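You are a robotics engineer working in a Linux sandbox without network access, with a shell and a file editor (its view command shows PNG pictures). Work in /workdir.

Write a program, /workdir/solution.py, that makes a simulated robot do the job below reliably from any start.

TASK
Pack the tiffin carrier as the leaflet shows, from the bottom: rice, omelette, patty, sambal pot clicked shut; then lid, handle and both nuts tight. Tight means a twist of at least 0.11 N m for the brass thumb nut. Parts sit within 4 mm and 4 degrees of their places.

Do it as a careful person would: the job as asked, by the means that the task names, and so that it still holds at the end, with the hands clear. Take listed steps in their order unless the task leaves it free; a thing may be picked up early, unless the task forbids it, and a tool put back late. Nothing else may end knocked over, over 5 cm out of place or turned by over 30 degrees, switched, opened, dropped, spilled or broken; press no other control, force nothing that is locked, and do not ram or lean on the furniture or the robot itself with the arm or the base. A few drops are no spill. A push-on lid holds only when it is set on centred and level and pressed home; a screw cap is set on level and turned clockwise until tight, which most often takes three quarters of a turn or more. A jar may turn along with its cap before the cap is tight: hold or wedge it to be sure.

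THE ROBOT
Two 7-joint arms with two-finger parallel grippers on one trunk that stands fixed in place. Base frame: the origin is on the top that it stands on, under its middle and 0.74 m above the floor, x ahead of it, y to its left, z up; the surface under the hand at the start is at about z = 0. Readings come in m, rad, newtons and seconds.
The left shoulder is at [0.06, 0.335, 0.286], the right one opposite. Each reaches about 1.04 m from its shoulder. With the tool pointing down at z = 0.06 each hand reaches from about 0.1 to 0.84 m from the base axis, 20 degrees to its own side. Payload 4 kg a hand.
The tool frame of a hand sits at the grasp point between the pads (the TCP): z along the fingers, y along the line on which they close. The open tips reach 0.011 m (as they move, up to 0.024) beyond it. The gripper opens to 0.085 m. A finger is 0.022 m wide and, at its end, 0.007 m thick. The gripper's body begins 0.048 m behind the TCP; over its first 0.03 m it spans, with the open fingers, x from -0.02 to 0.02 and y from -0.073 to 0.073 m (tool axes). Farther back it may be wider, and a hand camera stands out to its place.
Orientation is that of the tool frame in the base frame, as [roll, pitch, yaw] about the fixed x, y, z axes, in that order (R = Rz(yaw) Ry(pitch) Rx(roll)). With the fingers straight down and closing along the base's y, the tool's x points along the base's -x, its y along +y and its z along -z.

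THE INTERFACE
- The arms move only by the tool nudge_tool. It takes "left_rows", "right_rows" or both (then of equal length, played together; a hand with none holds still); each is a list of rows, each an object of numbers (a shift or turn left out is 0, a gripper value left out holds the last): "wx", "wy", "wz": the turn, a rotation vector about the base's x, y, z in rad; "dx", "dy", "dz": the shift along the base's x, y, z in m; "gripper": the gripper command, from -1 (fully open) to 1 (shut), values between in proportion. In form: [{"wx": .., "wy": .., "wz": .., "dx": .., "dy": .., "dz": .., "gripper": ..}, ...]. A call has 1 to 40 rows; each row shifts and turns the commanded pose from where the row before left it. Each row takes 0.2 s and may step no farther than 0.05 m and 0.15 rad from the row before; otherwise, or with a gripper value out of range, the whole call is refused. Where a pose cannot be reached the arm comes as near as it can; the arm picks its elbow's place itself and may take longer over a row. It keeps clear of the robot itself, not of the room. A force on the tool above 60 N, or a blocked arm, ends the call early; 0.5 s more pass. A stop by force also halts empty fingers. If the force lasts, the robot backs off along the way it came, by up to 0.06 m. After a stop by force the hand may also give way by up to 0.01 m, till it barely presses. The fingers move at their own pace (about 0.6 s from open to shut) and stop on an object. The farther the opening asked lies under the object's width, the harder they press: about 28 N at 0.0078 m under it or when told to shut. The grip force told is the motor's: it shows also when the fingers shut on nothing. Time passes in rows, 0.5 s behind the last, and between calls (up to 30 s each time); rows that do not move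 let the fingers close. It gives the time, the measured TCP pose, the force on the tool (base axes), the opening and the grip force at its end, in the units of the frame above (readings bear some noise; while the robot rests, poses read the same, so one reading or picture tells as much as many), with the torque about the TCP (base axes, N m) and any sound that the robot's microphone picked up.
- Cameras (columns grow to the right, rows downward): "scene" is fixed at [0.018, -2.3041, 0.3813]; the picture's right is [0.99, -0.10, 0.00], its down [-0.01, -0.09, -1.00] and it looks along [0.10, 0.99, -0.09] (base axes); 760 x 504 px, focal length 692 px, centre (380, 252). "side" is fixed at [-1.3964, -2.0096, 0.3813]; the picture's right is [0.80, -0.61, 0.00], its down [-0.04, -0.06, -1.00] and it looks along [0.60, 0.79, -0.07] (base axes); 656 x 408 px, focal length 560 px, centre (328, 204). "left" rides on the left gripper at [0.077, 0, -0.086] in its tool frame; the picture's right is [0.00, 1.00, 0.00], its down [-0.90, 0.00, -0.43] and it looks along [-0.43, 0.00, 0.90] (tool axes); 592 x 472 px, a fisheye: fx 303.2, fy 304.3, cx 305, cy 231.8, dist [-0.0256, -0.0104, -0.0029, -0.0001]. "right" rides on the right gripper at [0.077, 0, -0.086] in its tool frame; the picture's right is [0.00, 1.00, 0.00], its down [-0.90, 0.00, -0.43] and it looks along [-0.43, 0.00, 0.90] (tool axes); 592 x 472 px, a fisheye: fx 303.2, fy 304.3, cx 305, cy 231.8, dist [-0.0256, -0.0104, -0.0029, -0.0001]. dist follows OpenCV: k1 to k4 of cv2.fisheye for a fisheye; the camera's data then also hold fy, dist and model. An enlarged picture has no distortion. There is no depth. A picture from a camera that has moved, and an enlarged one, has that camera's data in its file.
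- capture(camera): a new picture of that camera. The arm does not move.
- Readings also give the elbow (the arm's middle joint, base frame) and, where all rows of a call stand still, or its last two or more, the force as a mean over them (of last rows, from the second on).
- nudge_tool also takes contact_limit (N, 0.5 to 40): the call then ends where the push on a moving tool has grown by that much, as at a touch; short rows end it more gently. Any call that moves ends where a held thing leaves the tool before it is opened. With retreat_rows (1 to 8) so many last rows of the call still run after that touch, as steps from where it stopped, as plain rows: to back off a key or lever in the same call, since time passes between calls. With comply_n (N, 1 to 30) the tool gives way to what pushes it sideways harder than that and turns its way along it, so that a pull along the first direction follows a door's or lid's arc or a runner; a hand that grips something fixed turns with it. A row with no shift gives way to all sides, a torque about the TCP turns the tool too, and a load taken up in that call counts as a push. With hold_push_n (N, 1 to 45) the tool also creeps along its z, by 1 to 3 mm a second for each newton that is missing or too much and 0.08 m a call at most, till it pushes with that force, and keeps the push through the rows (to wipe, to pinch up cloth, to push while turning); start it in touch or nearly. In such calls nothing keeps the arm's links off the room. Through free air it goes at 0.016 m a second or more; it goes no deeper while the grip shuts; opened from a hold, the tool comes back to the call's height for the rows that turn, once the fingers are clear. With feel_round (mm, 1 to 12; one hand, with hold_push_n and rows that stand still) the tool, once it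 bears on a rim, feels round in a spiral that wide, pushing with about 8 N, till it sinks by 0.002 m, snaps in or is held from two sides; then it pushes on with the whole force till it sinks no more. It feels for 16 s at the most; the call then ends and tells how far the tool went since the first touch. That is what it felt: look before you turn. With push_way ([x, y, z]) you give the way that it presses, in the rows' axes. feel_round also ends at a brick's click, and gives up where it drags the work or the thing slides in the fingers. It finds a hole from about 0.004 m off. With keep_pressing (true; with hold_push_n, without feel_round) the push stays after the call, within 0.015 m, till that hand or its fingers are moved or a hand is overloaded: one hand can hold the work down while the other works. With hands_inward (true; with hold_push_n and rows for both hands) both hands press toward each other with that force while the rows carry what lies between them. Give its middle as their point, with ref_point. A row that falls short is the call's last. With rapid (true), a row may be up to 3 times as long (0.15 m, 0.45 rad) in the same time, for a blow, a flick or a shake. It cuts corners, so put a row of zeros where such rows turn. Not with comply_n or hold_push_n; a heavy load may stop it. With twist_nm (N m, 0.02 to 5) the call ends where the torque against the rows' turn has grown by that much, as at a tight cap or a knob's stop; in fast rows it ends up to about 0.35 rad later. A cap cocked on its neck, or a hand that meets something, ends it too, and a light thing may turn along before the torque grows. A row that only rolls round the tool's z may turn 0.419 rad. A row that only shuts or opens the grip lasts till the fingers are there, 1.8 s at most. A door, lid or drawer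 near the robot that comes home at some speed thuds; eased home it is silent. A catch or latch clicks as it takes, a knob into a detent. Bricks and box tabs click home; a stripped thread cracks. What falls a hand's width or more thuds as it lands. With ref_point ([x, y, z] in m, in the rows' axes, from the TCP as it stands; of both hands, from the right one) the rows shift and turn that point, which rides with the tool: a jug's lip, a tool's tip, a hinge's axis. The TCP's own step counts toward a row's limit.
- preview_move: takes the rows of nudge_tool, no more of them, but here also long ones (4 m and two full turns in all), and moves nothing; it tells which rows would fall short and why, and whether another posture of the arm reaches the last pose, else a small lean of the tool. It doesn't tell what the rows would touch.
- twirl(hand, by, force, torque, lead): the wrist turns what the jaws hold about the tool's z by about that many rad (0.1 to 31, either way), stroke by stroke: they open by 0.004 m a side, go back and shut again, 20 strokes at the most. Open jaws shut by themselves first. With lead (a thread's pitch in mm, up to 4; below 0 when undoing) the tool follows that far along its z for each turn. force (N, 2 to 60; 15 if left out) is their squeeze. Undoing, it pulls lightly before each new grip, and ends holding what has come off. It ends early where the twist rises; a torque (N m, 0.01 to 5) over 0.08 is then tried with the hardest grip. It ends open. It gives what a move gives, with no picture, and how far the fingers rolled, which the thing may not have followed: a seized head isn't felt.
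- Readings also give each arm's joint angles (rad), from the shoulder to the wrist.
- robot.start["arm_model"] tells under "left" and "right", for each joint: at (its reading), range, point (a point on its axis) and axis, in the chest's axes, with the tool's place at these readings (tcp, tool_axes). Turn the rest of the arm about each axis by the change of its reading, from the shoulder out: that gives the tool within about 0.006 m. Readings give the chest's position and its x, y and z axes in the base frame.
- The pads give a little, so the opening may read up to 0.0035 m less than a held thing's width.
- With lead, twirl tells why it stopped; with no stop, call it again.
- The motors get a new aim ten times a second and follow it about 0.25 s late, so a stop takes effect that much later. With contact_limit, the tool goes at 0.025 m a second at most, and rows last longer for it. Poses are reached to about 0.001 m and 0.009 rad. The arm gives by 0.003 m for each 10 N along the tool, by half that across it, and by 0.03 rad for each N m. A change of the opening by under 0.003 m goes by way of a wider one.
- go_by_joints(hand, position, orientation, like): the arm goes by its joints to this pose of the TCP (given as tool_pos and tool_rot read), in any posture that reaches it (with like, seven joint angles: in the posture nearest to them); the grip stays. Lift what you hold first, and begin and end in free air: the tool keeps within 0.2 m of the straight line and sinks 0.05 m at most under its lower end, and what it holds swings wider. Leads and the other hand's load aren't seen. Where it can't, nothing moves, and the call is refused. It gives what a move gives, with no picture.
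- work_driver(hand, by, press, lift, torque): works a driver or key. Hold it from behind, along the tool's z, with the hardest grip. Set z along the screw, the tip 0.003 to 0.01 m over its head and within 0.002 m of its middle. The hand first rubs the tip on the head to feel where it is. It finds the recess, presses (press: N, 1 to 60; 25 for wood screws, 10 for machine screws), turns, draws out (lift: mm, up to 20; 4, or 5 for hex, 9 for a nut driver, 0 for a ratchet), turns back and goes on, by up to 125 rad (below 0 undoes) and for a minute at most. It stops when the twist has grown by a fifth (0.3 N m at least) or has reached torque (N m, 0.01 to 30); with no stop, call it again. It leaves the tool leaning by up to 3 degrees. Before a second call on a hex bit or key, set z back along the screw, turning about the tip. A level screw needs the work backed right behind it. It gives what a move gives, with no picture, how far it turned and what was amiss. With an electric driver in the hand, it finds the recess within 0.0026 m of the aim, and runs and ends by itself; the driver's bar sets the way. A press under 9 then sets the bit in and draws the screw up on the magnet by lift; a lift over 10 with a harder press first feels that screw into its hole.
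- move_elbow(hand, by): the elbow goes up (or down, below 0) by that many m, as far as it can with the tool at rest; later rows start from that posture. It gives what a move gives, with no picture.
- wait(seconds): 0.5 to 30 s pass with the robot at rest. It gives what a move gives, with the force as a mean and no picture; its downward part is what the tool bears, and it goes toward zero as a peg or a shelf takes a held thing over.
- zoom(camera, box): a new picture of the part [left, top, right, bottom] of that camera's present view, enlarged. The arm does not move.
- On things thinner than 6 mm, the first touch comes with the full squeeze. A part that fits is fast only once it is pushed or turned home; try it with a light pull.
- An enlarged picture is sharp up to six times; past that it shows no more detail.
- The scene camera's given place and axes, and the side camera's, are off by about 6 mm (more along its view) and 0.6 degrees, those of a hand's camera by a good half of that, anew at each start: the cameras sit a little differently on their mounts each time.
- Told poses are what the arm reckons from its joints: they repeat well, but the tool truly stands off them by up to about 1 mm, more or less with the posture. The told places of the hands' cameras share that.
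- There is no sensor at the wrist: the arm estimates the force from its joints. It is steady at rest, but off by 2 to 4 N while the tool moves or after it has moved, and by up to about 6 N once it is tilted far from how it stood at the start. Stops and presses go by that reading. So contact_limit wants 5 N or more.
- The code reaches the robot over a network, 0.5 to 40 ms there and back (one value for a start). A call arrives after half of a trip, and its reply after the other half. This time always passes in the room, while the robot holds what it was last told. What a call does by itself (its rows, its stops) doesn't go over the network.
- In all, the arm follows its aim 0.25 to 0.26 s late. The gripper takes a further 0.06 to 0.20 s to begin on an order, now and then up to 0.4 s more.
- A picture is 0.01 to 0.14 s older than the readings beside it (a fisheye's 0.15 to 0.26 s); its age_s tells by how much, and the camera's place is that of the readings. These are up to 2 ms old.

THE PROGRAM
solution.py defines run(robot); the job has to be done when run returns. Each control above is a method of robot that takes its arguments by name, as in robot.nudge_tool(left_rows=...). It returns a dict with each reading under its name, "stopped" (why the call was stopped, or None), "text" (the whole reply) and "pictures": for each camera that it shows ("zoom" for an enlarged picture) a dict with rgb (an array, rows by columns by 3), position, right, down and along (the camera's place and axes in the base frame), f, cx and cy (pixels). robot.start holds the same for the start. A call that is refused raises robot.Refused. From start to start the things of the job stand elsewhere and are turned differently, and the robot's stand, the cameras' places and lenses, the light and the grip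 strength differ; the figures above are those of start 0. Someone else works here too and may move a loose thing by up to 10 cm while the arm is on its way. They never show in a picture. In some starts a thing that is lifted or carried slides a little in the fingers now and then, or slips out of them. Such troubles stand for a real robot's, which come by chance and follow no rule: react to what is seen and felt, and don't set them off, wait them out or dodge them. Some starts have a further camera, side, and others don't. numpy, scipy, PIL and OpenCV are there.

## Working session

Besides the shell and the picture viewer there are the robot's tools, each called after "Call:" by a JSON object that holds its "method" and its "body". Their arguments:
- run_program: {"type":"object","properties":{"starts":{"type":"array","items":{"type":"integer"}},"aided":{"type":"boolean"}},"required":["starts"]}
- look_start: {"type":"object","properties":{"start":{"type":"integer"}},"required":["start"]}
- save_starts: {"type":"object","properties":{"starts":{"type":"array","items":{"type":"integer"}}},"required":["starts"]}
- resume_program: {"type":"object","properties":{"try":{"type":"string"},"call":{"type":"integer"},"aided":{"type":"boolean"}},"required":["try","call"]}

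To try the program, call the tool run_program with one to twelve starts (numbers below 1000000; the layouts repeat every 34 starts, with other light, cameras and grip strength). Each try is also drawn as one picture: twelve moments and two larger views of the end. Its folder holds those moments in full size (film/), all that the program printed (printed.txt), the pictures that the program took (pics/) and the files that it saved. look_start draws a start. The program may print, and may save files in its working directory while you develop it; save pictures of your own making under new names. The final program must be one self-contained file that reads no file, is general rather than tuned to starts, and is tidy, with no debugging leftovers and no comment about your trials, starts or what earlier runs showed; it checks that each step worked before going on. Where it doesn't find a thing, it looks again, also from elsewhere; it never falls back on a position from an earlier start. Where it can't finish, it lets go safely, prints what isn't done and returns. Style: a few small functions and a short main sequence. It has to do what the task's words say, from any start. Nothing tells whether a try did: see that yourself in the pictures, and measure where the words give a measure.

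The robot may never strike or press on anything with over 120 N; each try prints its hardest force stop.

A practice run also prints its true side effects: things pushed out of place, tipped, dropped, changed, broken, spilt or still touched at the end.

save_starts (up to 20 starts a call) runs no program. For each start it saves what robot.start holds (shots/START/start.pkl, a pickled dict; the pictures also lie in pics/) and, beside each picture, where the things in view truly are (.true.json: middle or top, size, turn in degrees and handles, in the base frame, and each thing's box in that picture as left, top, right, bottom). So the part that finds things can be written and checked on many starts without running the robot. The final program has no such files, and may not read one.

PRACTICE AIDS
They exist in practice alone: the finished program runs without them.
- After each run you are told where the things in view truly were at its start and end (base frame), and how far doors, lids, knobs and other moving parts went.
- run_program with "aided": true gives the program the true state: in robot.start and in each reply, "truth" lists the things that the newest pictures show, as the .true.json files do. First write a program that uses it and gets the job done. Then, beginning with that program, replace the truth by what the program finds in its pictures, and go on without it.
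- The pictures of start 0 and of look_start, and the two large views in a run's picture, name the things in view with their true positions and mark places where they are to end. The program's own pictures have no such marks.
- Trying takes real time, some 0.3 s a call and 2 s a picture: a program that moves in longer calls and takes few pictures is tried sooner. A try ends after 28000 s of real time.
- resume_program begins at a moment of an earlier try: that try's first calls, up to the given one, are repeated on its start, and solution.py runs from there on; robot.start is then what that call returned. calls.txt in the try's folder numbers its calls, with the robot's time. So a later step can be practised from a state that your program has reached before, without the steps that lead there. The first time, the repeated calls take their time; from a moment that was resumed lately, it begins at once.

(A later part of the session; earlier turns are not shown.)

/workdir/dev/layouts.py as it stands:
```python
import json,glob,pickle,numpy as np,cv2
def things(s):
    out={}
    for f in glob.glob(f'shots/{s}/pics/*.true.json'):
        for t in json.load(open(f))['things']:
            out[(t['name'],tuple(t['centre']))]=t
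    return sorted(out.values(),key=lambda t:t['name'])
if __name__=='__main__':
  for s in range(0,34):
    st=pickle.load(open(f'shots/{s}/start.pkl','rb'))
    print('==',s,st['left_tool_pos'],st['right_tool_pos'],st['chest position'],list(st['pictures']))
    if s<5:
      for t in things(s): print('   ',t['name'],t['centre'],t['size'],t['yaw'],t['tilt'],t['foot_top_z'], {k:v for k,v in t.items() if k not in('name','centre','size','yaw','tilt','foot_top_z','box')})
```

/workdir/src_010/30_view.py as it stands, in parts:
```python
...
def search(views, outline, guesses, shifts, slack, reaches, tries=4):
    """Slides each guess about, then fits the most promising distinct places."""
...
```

```bash
cd /workdir; cat dev/harness.py; cat dev/geo2.py; cat dev/show.py; cat dev/fake.py; cat dev/t_plan.py
```

```text
# ======== development harness
import pickle, sys, time, traceback
np.set_printoptions(precision=2,suppress=True,linewidth=200)
NAMES={TIN:'enamel tin',LID:'enamel lid',OMELETTE:'spring onion omelette',NUT:'brass thumb nut',PATTY:'potato patty',POT:'sambal pot',RICE:'rice mound',POT_LID:'sambal pot lid',FRAME:'tiffin frame',HANDLE:'carrying handle'}
class Spy:
    def __init__(s,robot):
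        s.r=robot; s.start=robot.start; s.Refused=robot.Refused; s.log=[]; s.last=robot.start; s.n=0; s.seen=[]
        s.keep('start',{},robot.start)
    def keep(s,name,k,r):
        e={a:b for a,b in r.items() if a!='pictures'}; e['wall']=time.time(); s.log.append((name,k,e)); s.seen=r.get('truth') or s.seen
        if 'left_tool_pos' in r: s.last=r
        if r.get('heard') or (r.get('stopped') and 'as much as was asked' not in r['stopped']): say('  !',name,r.get('heard',''),(r.get('stopped') or '')[:230])
    def __getattr__(s,name):
        f=getattr(s.r,name)
        def g(**k):
            s.n+=1
            try: r=f(**k)
            except s.Refused as e:
                s.log.append((name,k,{'refused':str(e)})); raise
            s.keep(name,k,r); return r
        return g
SPY=None; VIEWS=[]; NOTES=[]
def say(*a): print(f"[{SPY.n} {SPY.last['t']:.0f}s]" if SPY else '',*a,flush=True)
def perr(p): return np.r_[p[:3,3]*1e3,np.degrees(Rotation.from_matrix(p[:3,:3]).as_rotvec())]
def tnear(kind,p):
    c=[t for t in SPY.seen if t['name']==NAMES[kind]]
    return min(c,key=lambda t:np.linalg.norm(np.array(t['centre'])-p)) if c else None
def versus(kind,place):
    m=Part(kind,place).middle; t=tnear(kind,m); s='at %s tilt %.1f'%(place[:3,3]*1e3,np.degrees(np.arccos(min(1,place[2,2]))))
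    if t: s+=' | err %s foot %.0f tilt %s'%((m-t['centre'])[:2]*1e3,t['foot_top_z'][0]*1e3,t.get('tilt'))+('' if kind.is_round else ' dyaw %.1f'%((np.degrees(heading(place))-t['yaw']+90)%180-90))
    return s
def hook(owner,name,before=None,after=None):
    f=globals()[name] if owner is None else getattr(owner,name)
    def g(*a,**k):
        if before: before(*a,**k)
        r=f(*a,**k)
        if after: after(r,*a,**k)
        return r
    if owner is None: globals()[name]=g
    else: setattr(owner,name,g)
SC=[0,None]
def _s(r,views,outline,guesses,*a,**k): SC[:]=r[1],r[0]; NOTES.append((SPY.n,guesses[0],r[0],r[1]))
hook(None,'search',after=_s)
def _v(v,arm,*a,**k): VIEWS.append((SPY.n,SPY.seen,dict(v.picture,rgb=cv2.imencode('.png',v.picture['rgb'][...,::-1])[1]),v.camera,v.tool,v.screens,arm.hand,arm.mount))
hook(Arm,'look',after=_v)
hook(None,'locate',after=lambda r,arm,kind,g,*a,**k:say('  locate',kind.name,'%.2f'%SC[0],versus(kind,r),'moved %.1f'%(gap(r,g[0])*1e3)))
def _rod(r,arm,sight,tip):
    t=tnear(FRAME,tip); e=''
    if t:
        T=apply(pose((*t['centre'][:2],.23))@turn(z=np.radians(t['yaw'])),[(.066,0,0),(-.066,0,0)]); e=min(r-T,key=np.linalg.norm)*1e3
    say('  rod %.2f'%SC[0],(r-tip)*1e3,'err',e)
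hook(None,'locate_rod',after=_rod)
hook(None,'hold_seen',after=lambda r,arm,kind,hold:say('  hold %.2f'%SC[0],perr(hold@inverse(r)),versus(kind,arm.tool@inverse(r)),'g %.1f'%arm.reading('grip_force')))
hook(None,'squeeze',after=lambda r,arm,kind:say('  squeeze w %.1f g %.1f'%(arm.width*1e3,arm.reading('grip_force'))))
hook(None,'lower',after=lambda r,arm,kind,goal:say('  lower %.1f'%((arm.tool[2,3]-goal[2,3])*1e3),'F',arm.reading('wrist_force'),'off',difference(arm.tool,goal)[:2]*1e3,'stop' if arm.readings['stopped'] else ''))
hook(Planner,'plan',after=lambda r,s,*a:say(' plan',s.part.kind.name,r[0].hand,'lean %.0f'%np.degrees(lean(r[2])),'relay' if r[3] is not None else ''))
hook(Job,'pack_next',before=lambda s:say('PACK',s.scene.to_pack[0].name),after=lambda r,s:say(' seated',perr(s.scene.stack[-1].place)))
hook(Job,'find_on_carrier',after=lambda r,s:say(' on carrier?',r,'%.2f'%SC[0]))
hook(Job,'set_down',before=lambda s,spot:say(' set down',spot[:3,3]*1e3))
def _sv(r,s):
    say('survey',len(s.scene.loose),'board',perr(s.scene.board)[[0,1,5]],'frame',perr(s.scene.frame.place)[[0,1,5]])
hook(Job,'survey',after=_sv)
def _act(r,arm,control,*a,**k):
    if control=='twirl': say('  twirl',arm.tool[:3,3]*1e3,'lean %.1f'%np.degrees(lean(arm.tool)),'j7 %.2f'%arm.reading('joint angles')[6],arm.readings.get('fingers rolled'),arm.readings.get('strokes'))
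hook(Arm,'act',after=_act)
_run=run
def run(robot):
    global SPY
    out=open('out.txt','w'); old=sys.stdout; sys.stdout=out; t0=time.time(); SPY=Spy(robot)
    try: globals().get('main',_run)(SPY)
    except Exception: traceback.print_exc(file=out); traceback.print_exc(file=old,limit=-1)
    sys.stdout=old; out.close(); L=open('out.txt').read().split('\n')
    print('real %.0f s, robot %.0f s, calls %d, cpu %.0f, seated %d'%(time.time()-t0,SPY.last['t'],SPY.n,time.process_time(),sum(' seated ' in l for l in L)),[l[9:60] for l in L if l.startswith(('Trouble','Not done','The hands'))][:4])
    pickle.dump(SPY.log,open('spy.pkl','wb')); pickle.dump(VIEWS,open('views.pkl','wb')); pickle.dump(NOTES,open('notes.pkl','wb'))
import sys,glob,pickle,json; sys.path.insert(0,'dev')
exec(''.join(open(f).read() for f in sorted(glob.glob('src/*.py'))))
np.set_printoptions(precision=2,suppress=True,linewidth=200)
def tpose(t): return pose(np.array(t['centre'])-[0,0,t['size'][2]/2])@turn(z=np.radians(t['yaw']))
def loadviews(run):
    out=[]
    for tag,t,p,cam,tool,w,hand,mount in pickle.load(open(f'runs/{run}/views.pkl','rb')):
        p=dict(p,rgb=cv2.imdecode(p['rgb'],1)[...,::-1].copy()); v=View(p,cam,tool,hand_boxes(w)[:10] if np.isscalar(w) else w); v.tag,v.t,v.hand,v.mount=tag,t,hand,mount; out.append(v)
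    return out
def draw(view,outline,place,im=None,col=(255,0,255),sc=1,r=1):
    if im is None: im=cv2.resize(view.picture['rgb'][...,::-1],None,fx=sc,fy=sc,interpolation=cv2.INTER_CUBIC)
    e=outline(apply(inverse(place),view.eye)/MM); P=apply(place,e[:,:3]*MM); al=e[:,3:6]@place[:3,:3].T
    P=P+e[:,6:]*MM*unit(np.cross(P-view.eye,al)); ok=view.shows(P)
    for (u,v),o in zip((to_pixels(view.picture,view.camera,P)*sc-.5).clip(-9999,9999),ok):
        if o: cv2.circle(im,(int(u*16),int(v*16)),int(16*r),col,-1,cv2.LINE_AA,4)
    return im
def mont(ims,cols,out='dev/a.png',sc=1):
    ims=[cv2.resize(i,None,fx=sc,fy=sc,interpolation=cv2.INTER_AREA) if sc!=1 else i for i in ims]
    H=max(i.shape[0] for i in ims);W=max(i.shape[1] for i in ims); M=np.zeros((-(-len(ims)//cols)*H,cols*W,3),np.uint8)
    for k,im in enumerate(ims): M[k//cols*H:k//cols*H+im.shape[0],k%cols*W:k%cols*W+im.shape[1]]=im
    cv2.imwrite(out,M)
bgr=lambda v:v.picture['rgb'][...,::-1].copy()
from scipy.optimize import least_squares
def shape_fit(groups,make,p0,sig,reaches=(4,3,2,1.2,.8,.5,.4,.3),wob=.3):
    """groups: list of (views, pose); make(p)->outline.  joint fit of the shape, poses and a small per-view shift"""
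    keys=list(p0); x=np.array([p0[k] for k in keys],float); x0=x.copy(); S=np.array([sig.get(k,2) for k in keys])
    poses=[g[1].copy() for g in groups]; eyes={}
    for gi,(vs,_) in enumerate(groups):
        for v in vs: eyes.setdefault((gi,tuple(v.eye.round(4))),len(eyes))
    W=np.zeros((len(eyes),3)); n=len(x)+4*len(groups)+3*len(eyes)
    for reach in reaches:
        J=[];R=[];Wt=[]
        for gi,(vs,_) in enumerate(groups):
            for v in vs:
                ei=eyes[gi,tuple(v.eye.round(4))]; pl=shift(*W[ei]*MM)@poses[gi]; eye=apply(inverse(pl),v.eye)/MM
                def pts(x):
                    e=make(dict(zip(keys,x)))(eye); P=apply(pl,e[:,:3]*MM); return P+e[:,6:]*MM*unit(np.cross(P-v.eye,e[:,3:6]@pl[:3,:3].T))
                P=pts(x); ok=v.shows(P); f=edge_offsets(v,make(dict(zip(keys,x))),pl,reach*MM)
                if not len(f): continue
                j=np.zeros((len(f),n))
                for k in range(len(x)):
                    for d in(1e-4,-1e-4):
                        y=x.copy(); y[k]+=d; Q=pts(y)
                        if Q.shape==P.shape: j[:,k]=np.sum((Q-P)[ok]*f[:,3:6],1)/d/MM; break
                o=len(x)+4*gi; j[:,o:o+3]=f[:,3:6]; j[:,o+3]=np.cross(f[:,:3]-pl[:3,3],f[:,3:6])[:,2]/.06
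                o=len(x)+4*len(groups)+3*ei; j[:,o:o+3]=f[:,3:6]
                J.append(j);R.append(f[:,6]/MM);Wt.append(f[:,7])
        J=np.vstack(J);R=np.concatenate(R);Wt=np.concatenate(Wt); st=np.zeros(n)
        pri=np.r_[S,np.tile([5,5,1e-3,5],len(groups)),np.full(3*len(eyes),wob)]; pv=np.r_[x0-x,np.zeros(4*len(groups)),-W.ravel()]
        for sp in np.array([1,.7,.5,.35,.25])*reach:
            w=Wt/(1+((R-J@st)/sp)**2)**2/reach**2
            st=np.linalg.solve(J.T*w@J+np.diag(pri**-2.),J.T*w@R+pv/pri**2)
        x+=st[:len(x)]
        for gi in range(len(groups)):
            d=st[len(x)+4*gi:][:4]; poses[gi]=shift(*d[:3]*MM)@poses[gi]@turn(z=d[3]/60)
        W+=st[len(x)+4*len(groups):].reshape(-1,3)
    res=R-J@st; print({k:round(float(a),2) for k,a in zip(keys,x)},'inl',np.mean(abs(res)<.2).round(2),'wob',W.std(0))
    for g,p in zip(groups,poses): print('  pose err',difference(p,g[1])[:3]*1e3,np.degrees(difference(p,g[1])[5]).round(2))
    return dict(zip(keys,x)),poses,lambda gi,v:shift(*W[eyes[gi,tuple(v.eye.round(4))]]*MM)@poses[gi]
def footpose(t):
    p=tpose(t); p[2,3]=t['foot_top_z'][0]; return p
ALL=lambda:[loadviews('006_start8'),loadviews('006_start13')]
def groups_of(runs,tag): return [([v for v in V if v.tag==tag],footpose([v for v in V if v.tag==tag][0].t)) for V in runs if any(v.tag==tag for v in V)]
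from layouts import things
def startviews(s):
    st=pickle.load(open(f'shots/{s}/start.pkl','rb')); out=[]
    for h in HANDS:
        p=st['pictures'][h]; out.append(View(p,camera_pose(p),pose(st[h+'_tool_pos'],Rotation.from_euler('xyz',st[h+'_tool_rot']).as_matrix()),hand_boxes(st[h+'_width'])[:10]))
    return out
def truth_of(s):
    T=[t for t in things(s) if 'tilt' in t]; b=[t for t in T if 'board' in t['name']]
    return T,(pose((*b[0]['centre'][:2],0))@turn(z=np.radians(b[0]['yaw']+90)) if b else None)
SURV=[0,2,9,11,15,17,18,21,26,30,33]
def loadspy(run):
    L=pickle.load(open(f'runs/{run}/spy.pkl','rb'))
    for n,k,e in L:
        for p in e.get('pictures',{}).values(): p['rgb']=cv2.imdecode(p['rgb'],1)[...,::-1].copy()
    return L
class Replay:
    Refused=RuntimeError
    def __init__(s,L): s.L=L; s.start=L[0][2]; s.i=0
    def __getattr__(s,name):
        def g(**k):
            s.i+=1; assert s.L[s.i][0]==name,(s.i,name,s.L[s.i][0]); return s.L[s.i][2]
        return g
NM={'enamel tin':TIN,'enamel lid':LID,'spring onion omelette':OMELETTE,'brass thumb nut':NUT,'potato patty':PATTY,'sambal pot':POT,'rice mound':RICE,'sambal pot lid':POT_LID,'tiffin frame':FRAME,'carrying handle':HANDLE}
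def runviews(run,ns=None):
    out={}
    for n,t,p,cam,tool,w,hand,mount in pickle.load(open(f'runs/{run}/views.pkl','rb')):
        if ns is None or n in ns:
            p=dict(p,rgb=cv2.imdecode(p['rgb'],1)[...,::-1].copy()); v=View(p,cam,tool,w); v.n,v.t,v.hand,v.mount=n,t,hand,mount; out[n]=v
    return out
def notes(run): return {n:(g,r,s) for n,g,r,s in pickle.load(open(f'runs/{run}/notes.pkl','rb'))}
exec(open('dev/geo2.py').read())
ims=[]
for spec in sys.argv[2:]:
    run,kind,ns=spec.split(':'); ns=list(map(int,ns.split(','))); V=runviews(run,ns); N=notes(run)
    for n in ns:
        v=V[n]; im=draw(v,globals()[kind].outline,N[n][1],r=1.5) if kind and n in N else bgr(v); cv2.putText(im,f'{run[4:]} {n}'+(' %.2f'%N[n][2] if n in N else ''),(5,22),0,.7,(0,255,255),2); ims.append(im)
mont(ims,int(sys.argv[1]),sc=min(1,1500/int(sys.argv[1])/600))
"""kinematic fake robot with perfect perception: smoke test of the control flow"""
import sys,pickle; sys.path.insert(0,'dev')
exec(open('dev/geo2.py').read())
N={'enamel tin':TIN,'enamel lid':LID,'spring onion omelette':OMELETTE,'brass thumb nut':NUT,'potato patty':PATTY,'sambal pot':POT,'rice mound':RICE,'sambal pot lid':POT_LID,'tiffin frame':FRAME,'carrying handle':HANDLE}
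class Fake:
    Refused=RuntimeError
    def __init__(s,n):
        s.start=pickle.load(open(f'shots/{n}/start.pkl','rb')); s.r={k:v for k,v in s.start.items() if k!='pictures'}; s.r['stopped']=None; s.calls=0; s.span=0
    def tool(s,h): return pose(s.r[h+'_tool_pos'],Rotation.from_euler('xyz',s.r[h+'_tool_rot']).as_matrix())
    def put(s,h,T): s.r[h+'_tool_pos']=T[:3,3].tolist(); s.r[h+'_tool_rot']=Rotation.from_matrix(T[:3,:3]).as_euler('xyz').tolist()
    def out(s,**k): s.calls+=1; return dict(s.r,**k)
    def nudge_tool(s,left_rows=None,right_rows=None,**k):
        h='left' if left_rows else 'right'; T=s.tool(h); rows=left_rows or right_rows; assert len(rows)<=40
        for r in rows:
            d=np.array([r.get(a,0) for a in('dx','dy','dz','wx','wy','wz')]); assert np.linalg.norm(d[:3])<=.05 and np.linalg.norm(d[3:])<=.15,d
            T=pose(T[:3,3]+d[:3],(turn(*d[3:])@T)[:3,:3])
            if 'gripper' in r: w=(1-r['gripper'])/2*OPEN; s.r[h+'_width']=max(w,s.span); s.r[h+'_grip_force']=min(28,max(0,(s.span-w)*2000))
        s.put(h,T); return s.out(**({'heard':'snap'} if 'hold_push_n' in k else {}))
    def go_by_joints(s,hand,position,orientation,like): s.r[hand+'_tool_pos']=position; s.r[hand+'_tool_rot']=orientation; s.r[hand+'_joint angles']=like; return s.out()
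    def wait(s,seconds): return s.out()
    def twirl(s,hand,**k): s.put(hand,shift(z=-.006)@s.tool(hand)); return s.out(stopped='the twist at the wrist rose to the torque asked for',text='tight')
    def capture(s,camera): return {'pictures':{camera:s.start['pictures'][camera]}}
    def zoom(s,camera,box): return {'pictures':{'zoom':s.start['pictures'][camera]}}
for n in map(int,sys.argv[1:]):
    rb=Fake(n); T,B=truth_of(n)
    Arm.calibrate=lambda s:None; find_board=lambda v:B
    def find(s,kinds,views):
        return [Part(N[t['name']],s.resting(N[t['name']],np.array(t['centre']),np.radians(t['yaw']))[0]) for t in T if t['name'] in N]
    Scene.find=find; fit=lambda v,o,g,*a:(g,1); search=lambda v,o,g,*a,**k:(g[len(g)//2 if len(g)==5 else 2 if len(g)%5==0 else 0],1)
    find_leaflet=lambda v,b:[pose((*t['centre'][:2],0))@turn(z=np.radians(t['yaw']+90)) for t in T if 'leaflet' in t['name']][0]
    _sq=globals().setdefault('_sq0',squeeze)
    def squeeze(arm,kind): rb.span=kind.span*MM; _sq(arm,kind); rb.span=0
    _lo=globals().setdefault('_lo0',lower)
    def lower(arm,kind,goal): _lo(arm,kind,goal); arm.move(goal); return 0
    Scene.find_carrier=lambda s,v:s.frame.place
    import time; t0=time.time(); run(rb); print(n,rb.calls,round(time.time()-t0))
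exec(open('dev/geo2.py').read())
import time,warnings; warnings.simplefilter('ignore')
NAMES={'enamel tin':TIN,'enamel lid':LID,'spring onion omelette':OMELETTE,'brass thumb nut':NUT,'potato patty':PATTY,'sambal pot':POT,'rice mound':RICE,'sambal pot lid':POT_LID,'tiffin frame':FRAME,'carrying handle':HANDLE}
SEATS=[(TIN,0,3),(RICE,0,6),(TIN,0,45),(OMELETTE,0,48),(TIN,0,87),(PATTY,0,90),(TIN,0,129),(POT,0,132),(POT_LID,0,149),(LID,0,171),(HANDLE,0,194),(NUT,66,208),(NUT,-66,208)]
class R: pass
OFF=[]
for s in map(int,sys.argv[1:]) if sys.argv[1:] else range(34):
    T,B=truth_of(s)
    if B is None: continue
    rb=R(); rb.start=pickle.load(open(f'shots/{s}/start.pkl','rb')); arms=[Arm(rb,h) for h in HANDS]; sc=Scene(B); t0=time.time()
    for t in T:
        if 'leaflet' in t['name']: sc.leaflet=pose((*t['centre'][:2],0))@turn(z=np.radians(t['yaw']+90))
        elif t['name'] in NAMES:
            k=NAMES[t['name']]; P=sc.resting(k,np.array(t['centre']),np.radians(t['yaw']))[0]
            if abs(np.degrees(lean(P))-t['tilt'])>5:
                l=apply(inverse(B),t['centre'])[:2]; by=abs(l)-BOARD_HALF; o=B[:3,:2]@(np.sign(l)*(by==by.max())); P=sc.lying(k,np.array(t['centre']),np.radians(t['yaw']),np.radians(t['tilt']),o)
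            if k is FRAME: sc.frame=Part(k,P)
            else: sc.loose.append(Part(k,P))
    out=[]
    for k,x,z in ORDER:
        c=[p for p in sc.loose if p.kind is k]; seat=sc.seat
        if c:
          p=min(c,key=lambda p:(apply(inverse(B),p.middle)[1]<0,p.middle[0])); o=k.name[:3]+':'
          try:
            for i in range(3):
                pl=Planner(sc,p); arm,hold,tool,spot=pl.plan(arms); o+=arm.hand[0].upper()+'%.0f'%(pl.room(tool,hand_boxes(k.span*MM+WIDE_GAP)).clip(0,.099)*1e3)
                if spot is None: break
                o+='(%.0f)>'%np.degrees(lean(tool)); p.place=sc.resting(k,apply(spot@inverse(hold),UP*.005),heading(spot@inverse(hold)))[0]
            tl,v,m=pl.seating(arm,hold); o+='/%.0f'%(pl.room(tl,hand_boxes(k.span*MM+NARROW_GAP))*1e3)
          except Trouble as e: o+='FAIL'
          out.append(o); sc.loose.remove(p)
        sc.stack.append(Part(k,shift(x*MM,0,z*MM)))
    print(s,'%.0fs'%(time.time()-t0),*out,flush=True)
```

```bash
cd /workdir; cat dev/stats.py dev/t_pot2.py dev/t_close.py; cat runs/012_start5/out.txt | cut -c1-220 | head -150
```

```text
import sys,glob,re,numpy as np,collections
np.set_printoptions(precision=1,suppress=True,linewidth=200)
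num=lambda s:np.array([float(x) for x in s.split()])
D=collections.defaultdict(lambda:collections.defaultdict(list))
for r in sorted(sum([glob.glob(f'runs/{a}*') for a in sys.argv[1:]],[])):
    T=open(r+'/out.txt').read().split('\n'); kind=None; hold=None; low=None
    for l in T:
        m=re.match(r'\[(\d+) (\d+)s\]\s+(.*)',l)
        if not m: continue
        s=m[3]
        if s.startswith('PACK'): kind=s[5:]; hold=None
        if s.startswith('set down'): hold=None
        if s.startswith('hold'):
            g=re.search(r'hold (\S+) .* at \[(.*?)\].*err \[(.*?)\] foot (\S+)',s)
            if g: hold=(float(g[1]),num(g[3]),num(g[2])[2]-float(g[4]))
        if s.startswith('lower') and hold:
            g=re.search(r'lower (\S+) F .* off \[(.*?)\]',s); d=D[kind]; d['hscore'].append(hold[0]); d['herr'].append(np.linalg.norm(hold[1])); d['hz'].append(hold[2]); d['dz'].append(float(g[1])); d['off'].append(np.linalg.norm(num(g[2]))); low=1
        elif s.startswith('locate') and low:
            g=re.search(r'(\S+) at \[(.*?)\].*err \[(.*?)\] foot (\S+)',s); low=None
            if g: d=D[kind]; d['lscore'].append(float(g[1])); d['lerr'].append(np.linalg.norm(num(g[3]))); d['lz'].append(num(g[2])[2]-float(g[4]))
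for k,d in D.items():
    print(k,len(d['herr']),' '.join('%s %s'%(n,'/'.join('%.2f'%x if 'score' in n else '%.1f'%x for x in np.percentile(v,[0,50,100]))) for n,v in d.items()))
exec(open('dev/geo2.py').read())
G,H=[[(r,n,View(p,c,t,s),P,g) for r,n,p,c,t,s,P,g in X] for X in pickle.load(open('/tmp/pot.pkl','rb'))]
def make(p):
    def o(eye):
        up=circle(p['rs'],p['zs'],48); lo=circle(p['rf'],p['zf'],48)
        return np.vstack([not_behind(eye,np.vstack([up,corner(eye,lo,-90,0)]),20.3,17.5,23),circle(p['r1'],p['z1'],36),circle(p['r3'],p['z3'],36)])
    return o
groups=[([v],P) for r,n,v,P,g in G]
p,poses,_=shape_fit(groups,make,dict(rs=24,zs=17,rf=24,zf=0,r1=20.5,z1=23,r3=17.4,z3=23),{},reaches=(1.2,.8,.5,.4,.3),wob=.05) if 0 else (None,None,None)
import io,contextlib
b=io.StringIO()
with contextlib.redirect_stdout(b): p,poses,_=shape_fit(groups,make,dict(rs=24,zs=17,rf=24,zf=0,r1=20.5,z1=23,r3=17.4,z3=23),{},reaches=(1.5,1.2,.8,.5,.4,.3),wob=.05)
print(b.getvalue().split('\n')[0]); E=np.array([difference(a,g[1])[:3]*1e3 for a,g in zip(poses,groups)]); print('rms',np.sqrt((E**2).mean(0)))
for name,o in (('old',pot_outline),('new',make(p))):
    for tag,X,slack in (('rest',G,(3,3,.7,1.5,1.5,0)),('hand',H,(2,2,2,1,2,0))):
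        R=[fit([v],o,shift(.0005,.0005,-.001)@P,slack,(2,1.5,1,.7,.5)) for r,n,v,P,g in X]; E=np.array([np.r_[(apply(a,UP*.012)-apply(x[3],UP*.012))*1e3,np.degrees(lean(a)),s] for (a,s),x in zip(R,X)])
        print(name,tag,'xy rms %.2f max %.2f z mean %.2f sd %.2f tilt %.2f score %.2f min %.2f'%(np.sqrt((E[:,:2]**2).sum(1).mean()),np.linalg.norm(E[:,:2],axis=1).max(),E[:,2].mean(),E[:,2].std(),E[:,3].mean(),E[:,4].mean(),E[:,4].min()))
exec(open('dev/geo2.py').read())
import time
NAMES={'enamel tin':TIN,'enamel lid':LID,'spring onion omelette':OMELETTE,'brass thumb nut':NUT,'potato patty':PATTY,'sambal pot':POT,'rice mound':RICE,'sambal pot lid':POT_LID,'tiffin frame':FRAME,'carrying handle':HANDLE}
rng=np.random.default_rng(0)
def loc(v,kind,guesses,span=8):
    mid=Part(kind,guesses[0]).middle
    if kind.is_soft: v=v.smoothed(mid,.0025)
    return search([v],kind.outline,guesses,lattice((span,span,0),1),(3,3,.7,1.5,1.5,0 if kind.is_round else 4),(2,1.5,1,1) if kind.is_soft else (2,1.5,1,.7,.5))
for name,kind in NAMES.items():
    if kind is FRAME: continue
    E=[];S=[];F=[];t0=time.time()
    for V in ALL():
        for v in V:
            if v.tag!=name or (kind is TIN and v.picture['f']>1000): continue
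            P=footpose(v.t)
            for i in range(3):
                Q,s=loc(v,kind,[shift(*rng.normal(0,.003,2))@P@turn(z=rng.normal(0,.03))]); d=difference(Q,P); E.append(np.r_[np.hypot(*d[:2])*1e3,d[2]*1e3,np.degrees(lean(Q)),0 if kind.is_round else np.degrees(d[5])]); S.append(s)
                a=rng.uniform(0,7); r=rng.uniform(.016,.03); Q,s=loc(v,kind,[shift(r*np.cos(a),r*np.sin(a))@P]); 
                if gap(Q,P)>.003: F.append(s)
    if not S: continue
    E=abs(np.array(E)); print(name,len(S),'score',np.percentile(S,[0,50,100]),'false',np.percentile(F,[50,100]),'err',np.median(E,0),E.max(0),round((time.time()-t0)/len(S)/2,2))
[23 26s] survey 13 board [333.5    4.21  -0.09] frame [342.54  28.95 153.32]
[23 26s] PACK tin
[23 26s]  plan tin left lean 0 
[29 50s]   locate tin 0.76 at [253.5  205.88   7.45] tilt 0.3 | err [ 0.37 -0.13] foot 8 tilt 0 dyaw -0.3 moved 0.7
[31 55s]   squeeze w 3.5 g 23.4
[36 65s]   hold 0.54 [ 0.86  0.22  1.18  0.41 -0.11  0.08] at [177.66  26.39 286.59] tilt 0.5 | err [0.69 0.57] foot 285 tilt 0 dyaw 1.0 g 23.5
[39 67s]   rod 0.68 [ 0.14 -0.55 -0.01] err [-0.04  0.09 -0.28]
[42 70s]   rod 0.79 [-0.19 -0.67 -0.01] err [-0.03  0.63  0.28]
[45 76s]   hold 0.52 [ 0.48 -0.16  0.27  0.02 -0.4  -0.1 ] at [343.    29.15 255.23] tilt 0.9 | err [0.26 0.41] foot 254 tilt 0 dyaw 0.4 g 23.4
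[51 83s]   hold 0.55 [ 0.66 -0.06  0.09 -0.1  -0.69 -0.41] at [341.52  28.92 199.87] tilt 0.6 | err [-0.25  0.85] foot 198 tilt 1 dyaw 0.0 g 23.2
[55 86s]   hold 0.52 [ 0.31  0.15  0.01  0.03 -0.55 -0.25] at [341.56  28.79 188.44] tilt 0.6 | err [-0.21  0.76] foot 186 tilt 1 dyaw -0.2 g 23.2
[56 95s]   lower 1.6 F [0.4, 0.1, 3.2] off [-0.1   0.59] stop
[60 98s]   locate tin 0.62 at [343.39  29.26  13.99] tilt 0.8 | err [0.32 0.92] foot 13 tilt 0 dyaw -0.0 moved 1.1
[65 103s]   locate tin 0.78 at [343.62  28.17  12.58] tilt 0.4 | err [0.52 0.27] foot 13 tilt 0 dyaw -0.1 moved 1.1
[65 103s] ONCARRIER pos tin 0.78 gap 1.1
[67 105s]   locate rice 0.42 at [362.96  49.04  16.99] tilt 0.3 | err [ 160.93 -359.88] foot 8 tilt 0 moved 27.8
[67 105s] ONCARRIER neg rice 0.42 gap 27.8
[67 105s]  seated [-0.4  -1.2   5.98 -0.99 -0.45 -0.25]
[67 105s] PACK rice
[67 105s]  plan rice left lean 23 relay
[73 114s]   locate rice 0.66 at [201.74 408.91   7.69] tilt 0.1 | err [-0.28 -0.1 ] foot 8 tilt 0 moved 0.8
[81 126s]   squeeze w 55.2 g 4.2
[82 128s]  set down [335.59 524.44  25.7 ]
[90 142s]   lower 1.2 F [0.0, -0.8, 0.8] off [ 0.71 -0.04] 
[92 145s]  plan rice left lean 0 
[99 155s]   locate rice 0.78 at [334.66 523.84  -0.  ] tilt 0.0 | err [0.67 0.84] foot 0 tilt 0 moved 0.4
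[107 168s]   ! nudge_tool  stopped in row 3 (left hand): the held thing left the tool; the commanded pose is now the measured one
[107 168s]   squeeze w 55.2 g 3.1
[111 174s]   ! go_by_joints thud stopped (left hand): the held thing left the tool; the commanded pose is now the measured one
Trouble: stopped (left hand): the held thing left the tool; the commanded pose is now the measured one
[118 182s]  on carrier? False 0.39
[135 207s] survey 12 board [333.5    3.83  -0.25] frame [342.51  28.34 153.21]
[135 207s] PACK rice
[135 207s]  plan rice left lean 0 
[141 234s]   locate rice 0.60 at [432.33 383.37   7.98] tilt 0.0 | err [0.33 0.38] foot 8 tilt 0 moved 0.4
[150 248s]   squeeze w 54.7 g 4.0
[157 259s]   hold 0.79 [-0.71  0.15 -0.48 -0.   -0.12  0.4 ] at [343.24  28.5  303.04] tilt 0.3 | err [ 0.21 -0.42] foot 303 tilt 0 g 3.8
[160 261s]   locate tin 0.69 at [342.36  28.18  13.67] tilt 0.8 | err [-0.33  0.09] foot 13 tilt 0 dyaw 0.0 moved 1.5
[162 263s]   hold 0.76 [ 0.13 -0.09 -0.32  0.   -0.   -0.  ] at [342.43  29.03 254.62] tilt 0.3 | err [0.4  0.11] foot 255 tilt 0 g 4.3
[165 266s]   ! nudge_tool thud stopped in row 4 (left hand): the held thing left the tool; the commanded pose is now the measured one
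Trouble: stopped in row 4 (left hand): the held thing left the tool; the commanded pose is now the measured one
[170 271s]   locate rice 0.71 at [342.13  28.4   17.01] tilt 0.3 | err [0.08 0.46] foot 17 tilt 0 moved 0.3
[170 271s]  on carrier? True 0.71
[170 271s] PACK rice
[172 272s]   locate rice 0.72 at [342.14  28.41  17.01] tilt 0.3 | err [0.09 0.47] foot 17 tilt 0 moved 0.3
[172 272s] ONCARRIER pos rice 0.72 gap 0.3
[174 274s] ONCARRIER neg tin 0.22 gap 5.7
[174 274s]  seated [-0.11 -1.29  9.01 -0.07  0.01  0.  ]
[174 274s] PACK tin
[174 274s]  plan tin left lean 0 
[179 280s]   locate tin 0.77 at [408.25 205.71   7.55] tilt 0.3 | err [0.13 0.63] foot 8 tilt 0 dyaw -0.4 moved 1.6
[185 289s]   squeeze w 3.5 g 23.4
[191 301s]   hold 0.50 [ 0.69  0.16  1.37  0.26  0.45 -0.53] at [176.57  24.83 286.67] tilt 0.6 | err [0.38 0.01] foot 285 tilt 1 dyaw 0.6 g 22.9
[194 303s]   rod 0.67 [0.95 0.85 0.02] err [-0.23 -0.09 -0.26]
[197 306s]   rod 0.77 [0.92 1.05 0.  ] err [-0.05  0.55  0.29]
[200 311s]   hold 0.48 [ 0.3   0.1   0.03  0.16 -0.16  0.18] at [339.76  28.08 255.32] tilt 1.0 | err [-0.37  0.44] foot 253 tilt 1 dyaw 0.8 g 23.1
[204 316s]   hold 0.51 [ 3.33  0.73  4.47  1.4  -5.01 -0.88] at [339.03  29.53 204.02] tilt 5.3 | err [-0.87  1.2 ] foot 198 tilt 1 dyaw 0.3 g 23.0
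[209 321s]   hold 0.61 [-3.78 -0.74 -6.1  -1.9   4.99  0.16] at [345.85  27.43 182.18] tilt 5.3 | err [-0.28 -0.36] foot 175 tilt 5 dyaw 0.4 g 23.7
Trouble: the tin has caught on a rod
[210 322s]  set down [460.  216.2  51.8]
[216 336s]   lower -0.2 F [0.4, 0.6, 2.2] off [0.  0.1] stop
[224 349s]  on carrier? False 0.20
[241 378s] survey 11 board [333.79   4.44  -0.2 ] frame [342.41  28.21 153.28]
[241 378s] PACK tin
[241 378s]  plan tin left lean 0 
[247 400s]   locate tin 0.78 at [408.48 207.13   7.59] tilt 0.3 | err [0.37 0.12] foot 8 tilt 0 dyaw 0.2 moved 0.9
[251 406s]   squeeze w 3.5 g 23.7
[256 416s]   hold 0.63 [ 0.73 -0.12 -1.12 -0.31  0.43  0.08] at [388.36  90.36 283.92] tilt 0.6 | err [ 0.51 -0.46] foot 283 tilt 1 dyaw 0.5 g 23.1
[259 418s]   rod 0.83 [ 0.99  0.   -0.01] err [ 0.71 -0.05 -0.29]
[262 421s]   rod 0.73 [ 0.9  -0.05  0.02] err [0.91 0.47 0.31]
[265 430s]   hold 0.55 [ 0.06 -0.14  0.16 -0.13 -0.15 -0.08] at [342.69  27.79 255.39] tilt 0.6 | err [ 0.85 -0.01] foot 255 tilt 1 dyaw 0.3 g 23.1
[270 435s]   hold 0.53 [ 0.21  0.06 -0.18  0.02 -0.19 -0.17] at [343.71  28.37 199.8 ] tilt 0.7 | err [ 0.49 -0.5 ] foot 199 tilt 1 dyaw 0.2 g 23.4
[274 439s]   hold 0.54 [ 0.27  0.16 -0.11  0.13 -0.26 -0.17] at [343.51  28.55 188.51] tilt 0.6 | err [ 0.38 -0.25] foot 188 tilt 0 dyaw 0.0 g 22.8
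[275 446s]   lower -0.2 F [-0.3, 0.2, 1.3] off [-0.19  0.13] stop
[279 450s]   locate tin 0.77 at [342.96  29.09  54.44] tilt 0.1 | err [0.98 0.11] foot 55 tilt 0 dyaw -0.1 moved 0.4
[284 454s]   locate tin 0.76 at [342.87  29.07  54.85] tilt 0.1 | err [0.84 0.07] foot 55 tilt 0 dyaw -0.1 moved 0.8
[284 454s] ONCARRIER pos tin 0.76 gap 0.8
[286 456s] ONCARRIER neg omelette 0.21 gap 24.0
[286 456s]  seated [  0.56  -0.49  46.44  -0.41   0.16 179.66]
[286 456s] PACK omelette
[286 456s]  plan omelette left lean 11 relay
[292 470s]   locate omelette 0.85 at [309.3  367.66   7.81] tilt 0.1 | err [0.29 0.66] foot 8 tilt 0 moved 0.7
[299 481s]   squeeze w 54.7 g 4.7
[300 482s]  set down [451.98 304.03  32.95]
[306 494s]   lower 1.5 F [0.1, -0.9, 2.1] off [-0.18  0.07] 
[308 496s]  plan omelette left lean 0 
[313 504s]   locate omelette 0.85 at [454.3  303.72   7.93] tilt 0.1 | err [ 0.29 -0.27] foot 8 tilt 0 moved 0.5
[322 516s]   squeeze w 54.4 g 3.2
[328 525s]   hold 0.93 [ 0.65 -0.06 -0.5   0.   -0.   -0.  ] at [342.99  29.72 303.13] tilt 0.3 | err [0.   0.76] foot 304 tilt 0 g 2.4
[331 527s]   locate tin 0.78 at [342.83  29.26  54.51] tilt 0.2 | err [0.78 0.32] foot 55 tilt 0 dyaw -0.2 moved 0.2
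[333 528s]   hold 0.95 [-0.16  0.01  0.28 -0.   -0.    0.  ] at [342.38  29.87 254.61] tilt 0.4 | err [0.33 0.91] foot 255 tilt 1 g 2.6
[336 537s]   hold 0.94 [-0.18  0.02  0.44 -0.   -0.   -0.  ] at [342.57  29.19  70.75] tilt 0.4 | err [0.52 0.23] foot 70 tilt 1 g 2.2
[337 539s]   lower 1.2 F [0.5, 0.1, 1.9] off [0.06 0.11] 
[341 543s]   locate omelette 0.90 at [342.6   28.83  59.9 ] tilt 0.7 | err [ 0.63 -0.07] foot 59 tilt 0 moved 0.6
[346 547s]   locate omelette 0.95 at [342.44  29.46  59.08] tilt 0.3 | err [0.43 0.5 ] foot 59 tilt 0 moved 0.4
[346 547s] ONCARRIER pos omelette 0.95 gap 0.4
[348 549s] ONCARRIER neg tin 0.21 gap 6.4
[348 549s]  seated [  0.55   0.01  51.89   0.52   0.2  -60.05]
[348 549s] PACK tin
[348 549s]  plan tin left lean 8 
[353 556s]   locate tin 0.77 at [ 171.25 -179.02    7.46] tilt 9.3 | err [ 0.53 -0.03] foot -7 tilt 9 dyaw -0.0 moved 0.4
[358 564s]   squeeze w 3.5 g 23.6
[364 573s]   hold 0.55 [ 1.49  0.11 -0.4   0.43  0.08  0.98] at [258.54 166.4  285.2 ] tilt 0.7 | err [-0.53 -0.32] foot 285 tilt 1 dyaw 0.1 g 23.0
[367 576s]   rod 0.78 [-0.95  0.06  0.01] err [-0.4   0.18 -0.27]
[370 579s]   rod 0.81 [-0.53  0.21  0.01] err [0.26 0.84 0.3 ]
[373 584s]   hold 0.49 [ 0.38  0.13  0.13  0.12 -0.54  0.49] at [341.02  28.72 254.37] tilt 1.0 | err [-0.67 -0.04] foot 254 tilt 1 dyaw 0.6 g 23.5
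[379 591s]   hold 0.54 [-0.5   0.26  0.39  0.32 -0.06  0.2 ] at [342.29  28.48 199.04] tilt 0.7 | err [ 0.38 -0.25] foot 198 tilt 1 dyaw 0.5 g 23.5
[384 596s]   hold 0.52 [-0.34 -0.11 -0.21 -0.05  0.38  0.09] at [342.6   28.61 188.36] tilt 0.7 | err [ 0.35 -0.22] foot 187 tilt 1 dyaw 0.6 g 23.7
[385 600s]   lower 0.8 F [1.2, 0.1, 3.3] off [-0.33  0.24] stop
[389 604s]   locate tin 0.72 at [341.98  28.72  97.13] tilt 0.6 | err [ 0.13 -0.07] foot 97 tilt 0 dyaw 0.0 moved 0.5
[394 610s]   locate tin 0.76 at [342.65  29.2   96.51] tilt 0.4 | err [0.47 0.24] foot 97 tilt 0 dyaw -0.2 moved 0.5
[394 610s] ONCARRIER pos tin 0.76 gap 0.5
[396 612s] ONCARRIER neg patty 0.32 gap 25.3
[396 612s]  seated [ 0.17  0.28 89.12  0.46 -0.33 -0.35]
[396 612s] PACK patty
[396 612s]  plan patty right lean 34 relay
[404 634s]   locate patty 0.86 at [ 184.55 -400.46    8.  ] tilt 0.3 | err [ 0.59 -0.51] foot 8 tilt 0 moved 1.7
[413 648s]   ! nudge_tool  stopped in row 3 (right hand): the held thing left the tool; the commanded pose is now the measured one
[413 648s]   squeeze w 50.4 g 3.2
[414 649s]  set down [ 445.94 -515.97   26.5 ]
[420 666s]   lower 1.6 F [2.6, -0.2, -1.2] off [-0.04  0.27] 
[422 669s]  plan patty right lean 0 
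[428 685s]   locate patty 0.98 at [ 452.48 -515.11   -0.08] tilt 0.1 | err [-0.53 -0.1 ] foot 0 tilt 0 moved 0.7
[439 700s]   squeeze w 49.9 g 3.2
[445 710s]   hold 0.86 [ 0.38 -0.02 -1.78 -0.   -0.   -0.  ] at [342.29  28.63 301.56] tilt 0.2 | err [-0.75 -0.38] foot 302 tilt 1 g 3.8
[448 712s]   locate tin 0.77 at [342.15  29.44  96.88] tilt 0.4 | err [0.06 0.59] foot 97 tilt 0 dyaw 0.4 moved 0.7
[451 714s]   hold 0.78 [-0.27  0.11  0.3  -0.   -0.    0.  ] at [342.26  28.81 254.37] tilt 0.2 | err [-0.78 -0.17] foot 255 tilt 1 g 4.3
[455 723s]   hold 0.73 [-0.01  0.03  0.25 -0.   -0.11  0.  ] at [342.28  29.29 113.02] tilt 0.2 | err [-0.74  0.32] foot 113 tilt 1 g 3.5
[456 724s]   lower 1.0 F [-0.2, 0.8, -1.3] off [0.46 0.19] 
[460 728s]   locate patty 0.88 at [343.51  30.05 101.81] tilt 0.5 | err [0.48 0.14] foot 101 tilt 0 moved 1.1
[465 732s]   locate patty 0.81 at [342.63  29.65 101.13] tilt 0.4 | err [-0.41 -0.3 ] foot 101 tilt 0 moved 0.5
[465 732s] ONCARRIER pos patty 0.81 gap 0.5
[468 735s] ONCARRIER neg tin 0.16 gap 4.5
[468 735s]  seated [-0.8  -0.86 93.81  0.26  0.05 60.31]
[468 735s] PACK tin
[468 735s]  plan tin right lean 0 
[473 745s]   locate tin 0.74 at [ 425.88 -201.76    7.54] tilt 0.5 | err [0.73 0.14] foot 8 tilt 0 dyaw -3.4 moved 0.6
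[478 753s]   squeeze w 4.0 g 23.6
[483 759s]   hold 0.44 [ 0.71  0.14 -0.12  0.3  -0.05 -0.03] at [310.68 -45.93 285.13] tilt 0.5 | err [0.49 0.01] foot 285 tilt 1 dyaw -4.7 g 23.9
[486 762s]   rod 0.62 [ 0.22 -0.62  0.03] err [ 0.12  0.21 -0.25]
[489 764s]   rod 0.60 [ 0.07 -1.31  0.03] err [0.36 0.31 0.31]
[492 773s]   hold 0.50 [ 0.5  -0.01  0.21  0.04 -0.47 -0.39] at [342.36  28.69 254.52] tilt 0.8 | err [ 1.07 -0.2 ] foot 254 tilt 0 dyaw -5.0 g 23.7
[496 778s]   hold 0.46 [ 0.27 -0.03  0.2  -0.06 -0.4  -1.93] at [342.55  29.01 200.39] tilt 0.9 | err [0.35 0.3 ] foot 200 tilt 0 dyaw -6.8 g 23.9
[500 782s]   hold 0.51 [-0.05  0.02  0.67 -0.39 -0.43 -0.43] at [342.86  28.64 197.8 ] tilt 1.0 | err [0.76 0.03] foot 196 tilt 1 dyaw -7.3 g 23.6
[501 783s]   lower 57.9 F [0.0, 0.8, 0.1] off [ 0.71 -0.62] stop
Trouble: the tin does not come to its seat
[503 785s]  set down [ 478.5 -207.3   51.9]
[509 796s]   lower -0.4 F [-0.6, 0.3, 0.7] off [ 0.2 -0.4] stop
[516 806s]  on carrier? False 0.18
[534 832s] survey 7 board [334.     4.69  -0.08] frame [342.79  28.24 153.09]
```

```bash
cd /workdir; cp -r src src_012; python - <<'E'
import glob,re,collections,numpy as np
np.set_printoptions(precision=2,suppress=True,linewidth=200)
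D=collections.defaultdict(list)
for r in sorted(glob.glob('runs/012_*')+glob.glob('runs/011_*')):
    T=open(r+'/out.txt').read().split('\n')
    for i,l in enumerate(T):
        m=re.search(r'locate (.*?) (\d\.\d\d) at \[(.*?)\]',l)
        if m and not 'ONCARRIER neg' in T[i+1]:
            z=float(m[3].split()[2]); prev=T[i-1]
            D[m[1],'table' if 'plan' in prev else 'after' if 'lower' in prev or 'snap' in prev else 'other'].append(float(m[2]))
for k in sorted(D): print(k,len(D[k]),np.sort(D[k])[:8],np.median(D[k]))
E
```

```text
('handle', 'after') 9 [0.42 0.43 0.46 0.48 0.48 0.48 0.49 0.5 ] 0.48
('handle', 'other') 9 [0.42 0.47 0.48 0.48 0.49 0.5  0.51 0.54] 0.49
('handle', 'table') 11 [0.49 0.57 0.6  0.6  0.61 0.61 0.66 0.66] 0.61
('lid', 'after') 9 [0.76 0.8  0.81 0.83 0.86 0.87 0.89 0.89] 0.86
('lid', 'other') 9 [0.78 0.84 0.87 0.87 0.87 0.89 0.9  0.92] 0.87
('lid', 'table') 10 [0.72 0.73 0.75 0.76 0.76 0.81 0.82 0.82] 0.785
('nut', 'after') 18 [0.62 0.65 0.65 0.65 0.66 0.68 0.68 0.68] 0.69
('nut', 'other') 54 [0.59 0.63 0.64 0.65 0.65 0.66 0.67 0.67] 0.71
('nut', 'table') 32 [0.62 0.62 0.65 0.66 0.66 0.66 0.67 0.68] 0.725
('omelette', 'after') 12 [0.59 0.77 0.81 0.83 0.83 0.86 0.86 0.87] 0.86
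('omelette', 'other') 11 [0.85 0.9  0.91 0.93 0.93 0.94 0.94 0.94] 0.94
('omelette', 'table') 24 [0.47 0.84 0.84 0.85 0.85 0.86 0.87 0.88] 0.9
('patty', 'after') 10 [0.54 0.8  0.8  0.85 0.85 0.88 0.88 0.89] 0.865
('patty', 'other') 10 [0.81 0.85 0.86 0.87 0.87 0.87 0.89 0.9 ] 0.87
('patty', 'table') 18 [0.64 0.7  0.73 0.73 0.74 0.86 0.92 0.94] 0.955
('pot lid', 'after') 9 [0.41 0.41 0.41 0.58 0.61 0.62 0.96 0.96] 0.61
('pot lid', 'other') 16 [0.42 0.43 0.45 0.45 0.46 0.54 0.54 0.76] 0.785
('pot lid', 'table') 25 [0.41 0.43 0.45 0.48 0.5  0.52 0.57 0.6 ] 0.9
('rice', 'after') 10 [0.45 0.59 0.63 0.64 0.64 0.68 0.71 0.72] 0.66
('rice', 'other') 13 [0.51 0.56 0.63 0.65 0.65 0.71 0.71 0.72] 0.71
('rice', 'table') 32 [0.46 0.5  0.5  0.56 0.56 0.57 0.6  0.61] 0.7
('sambal pot', 'after') 10 [0.77 0.77 0.79 0.79 0.8  0.8  0.81 0.81] 0.8
('sambal pot', 'other') 19 [0.73 0.74 0.75 0.77 0.77 0.77 0.77 0.78] 0.82
('sambal pot', 'table') 11 [0.6  0.69 0.71 0.72 0.74 0.75 0.76 0.76] 0.75
('tin', 'after') 43 [0.55 0.59 0.62 0.62 0.65 0.65 0.69 0.69] 0.75
('tin', 'other') 88 [0.55 0.58 0.6  0.69 0.69 0.69 0.7  0.71] 0.78
('tin', 'table') 51 [0.59 0.66 0.69 0.69 0.72 0.74 0.75 0.76] 0.83
```

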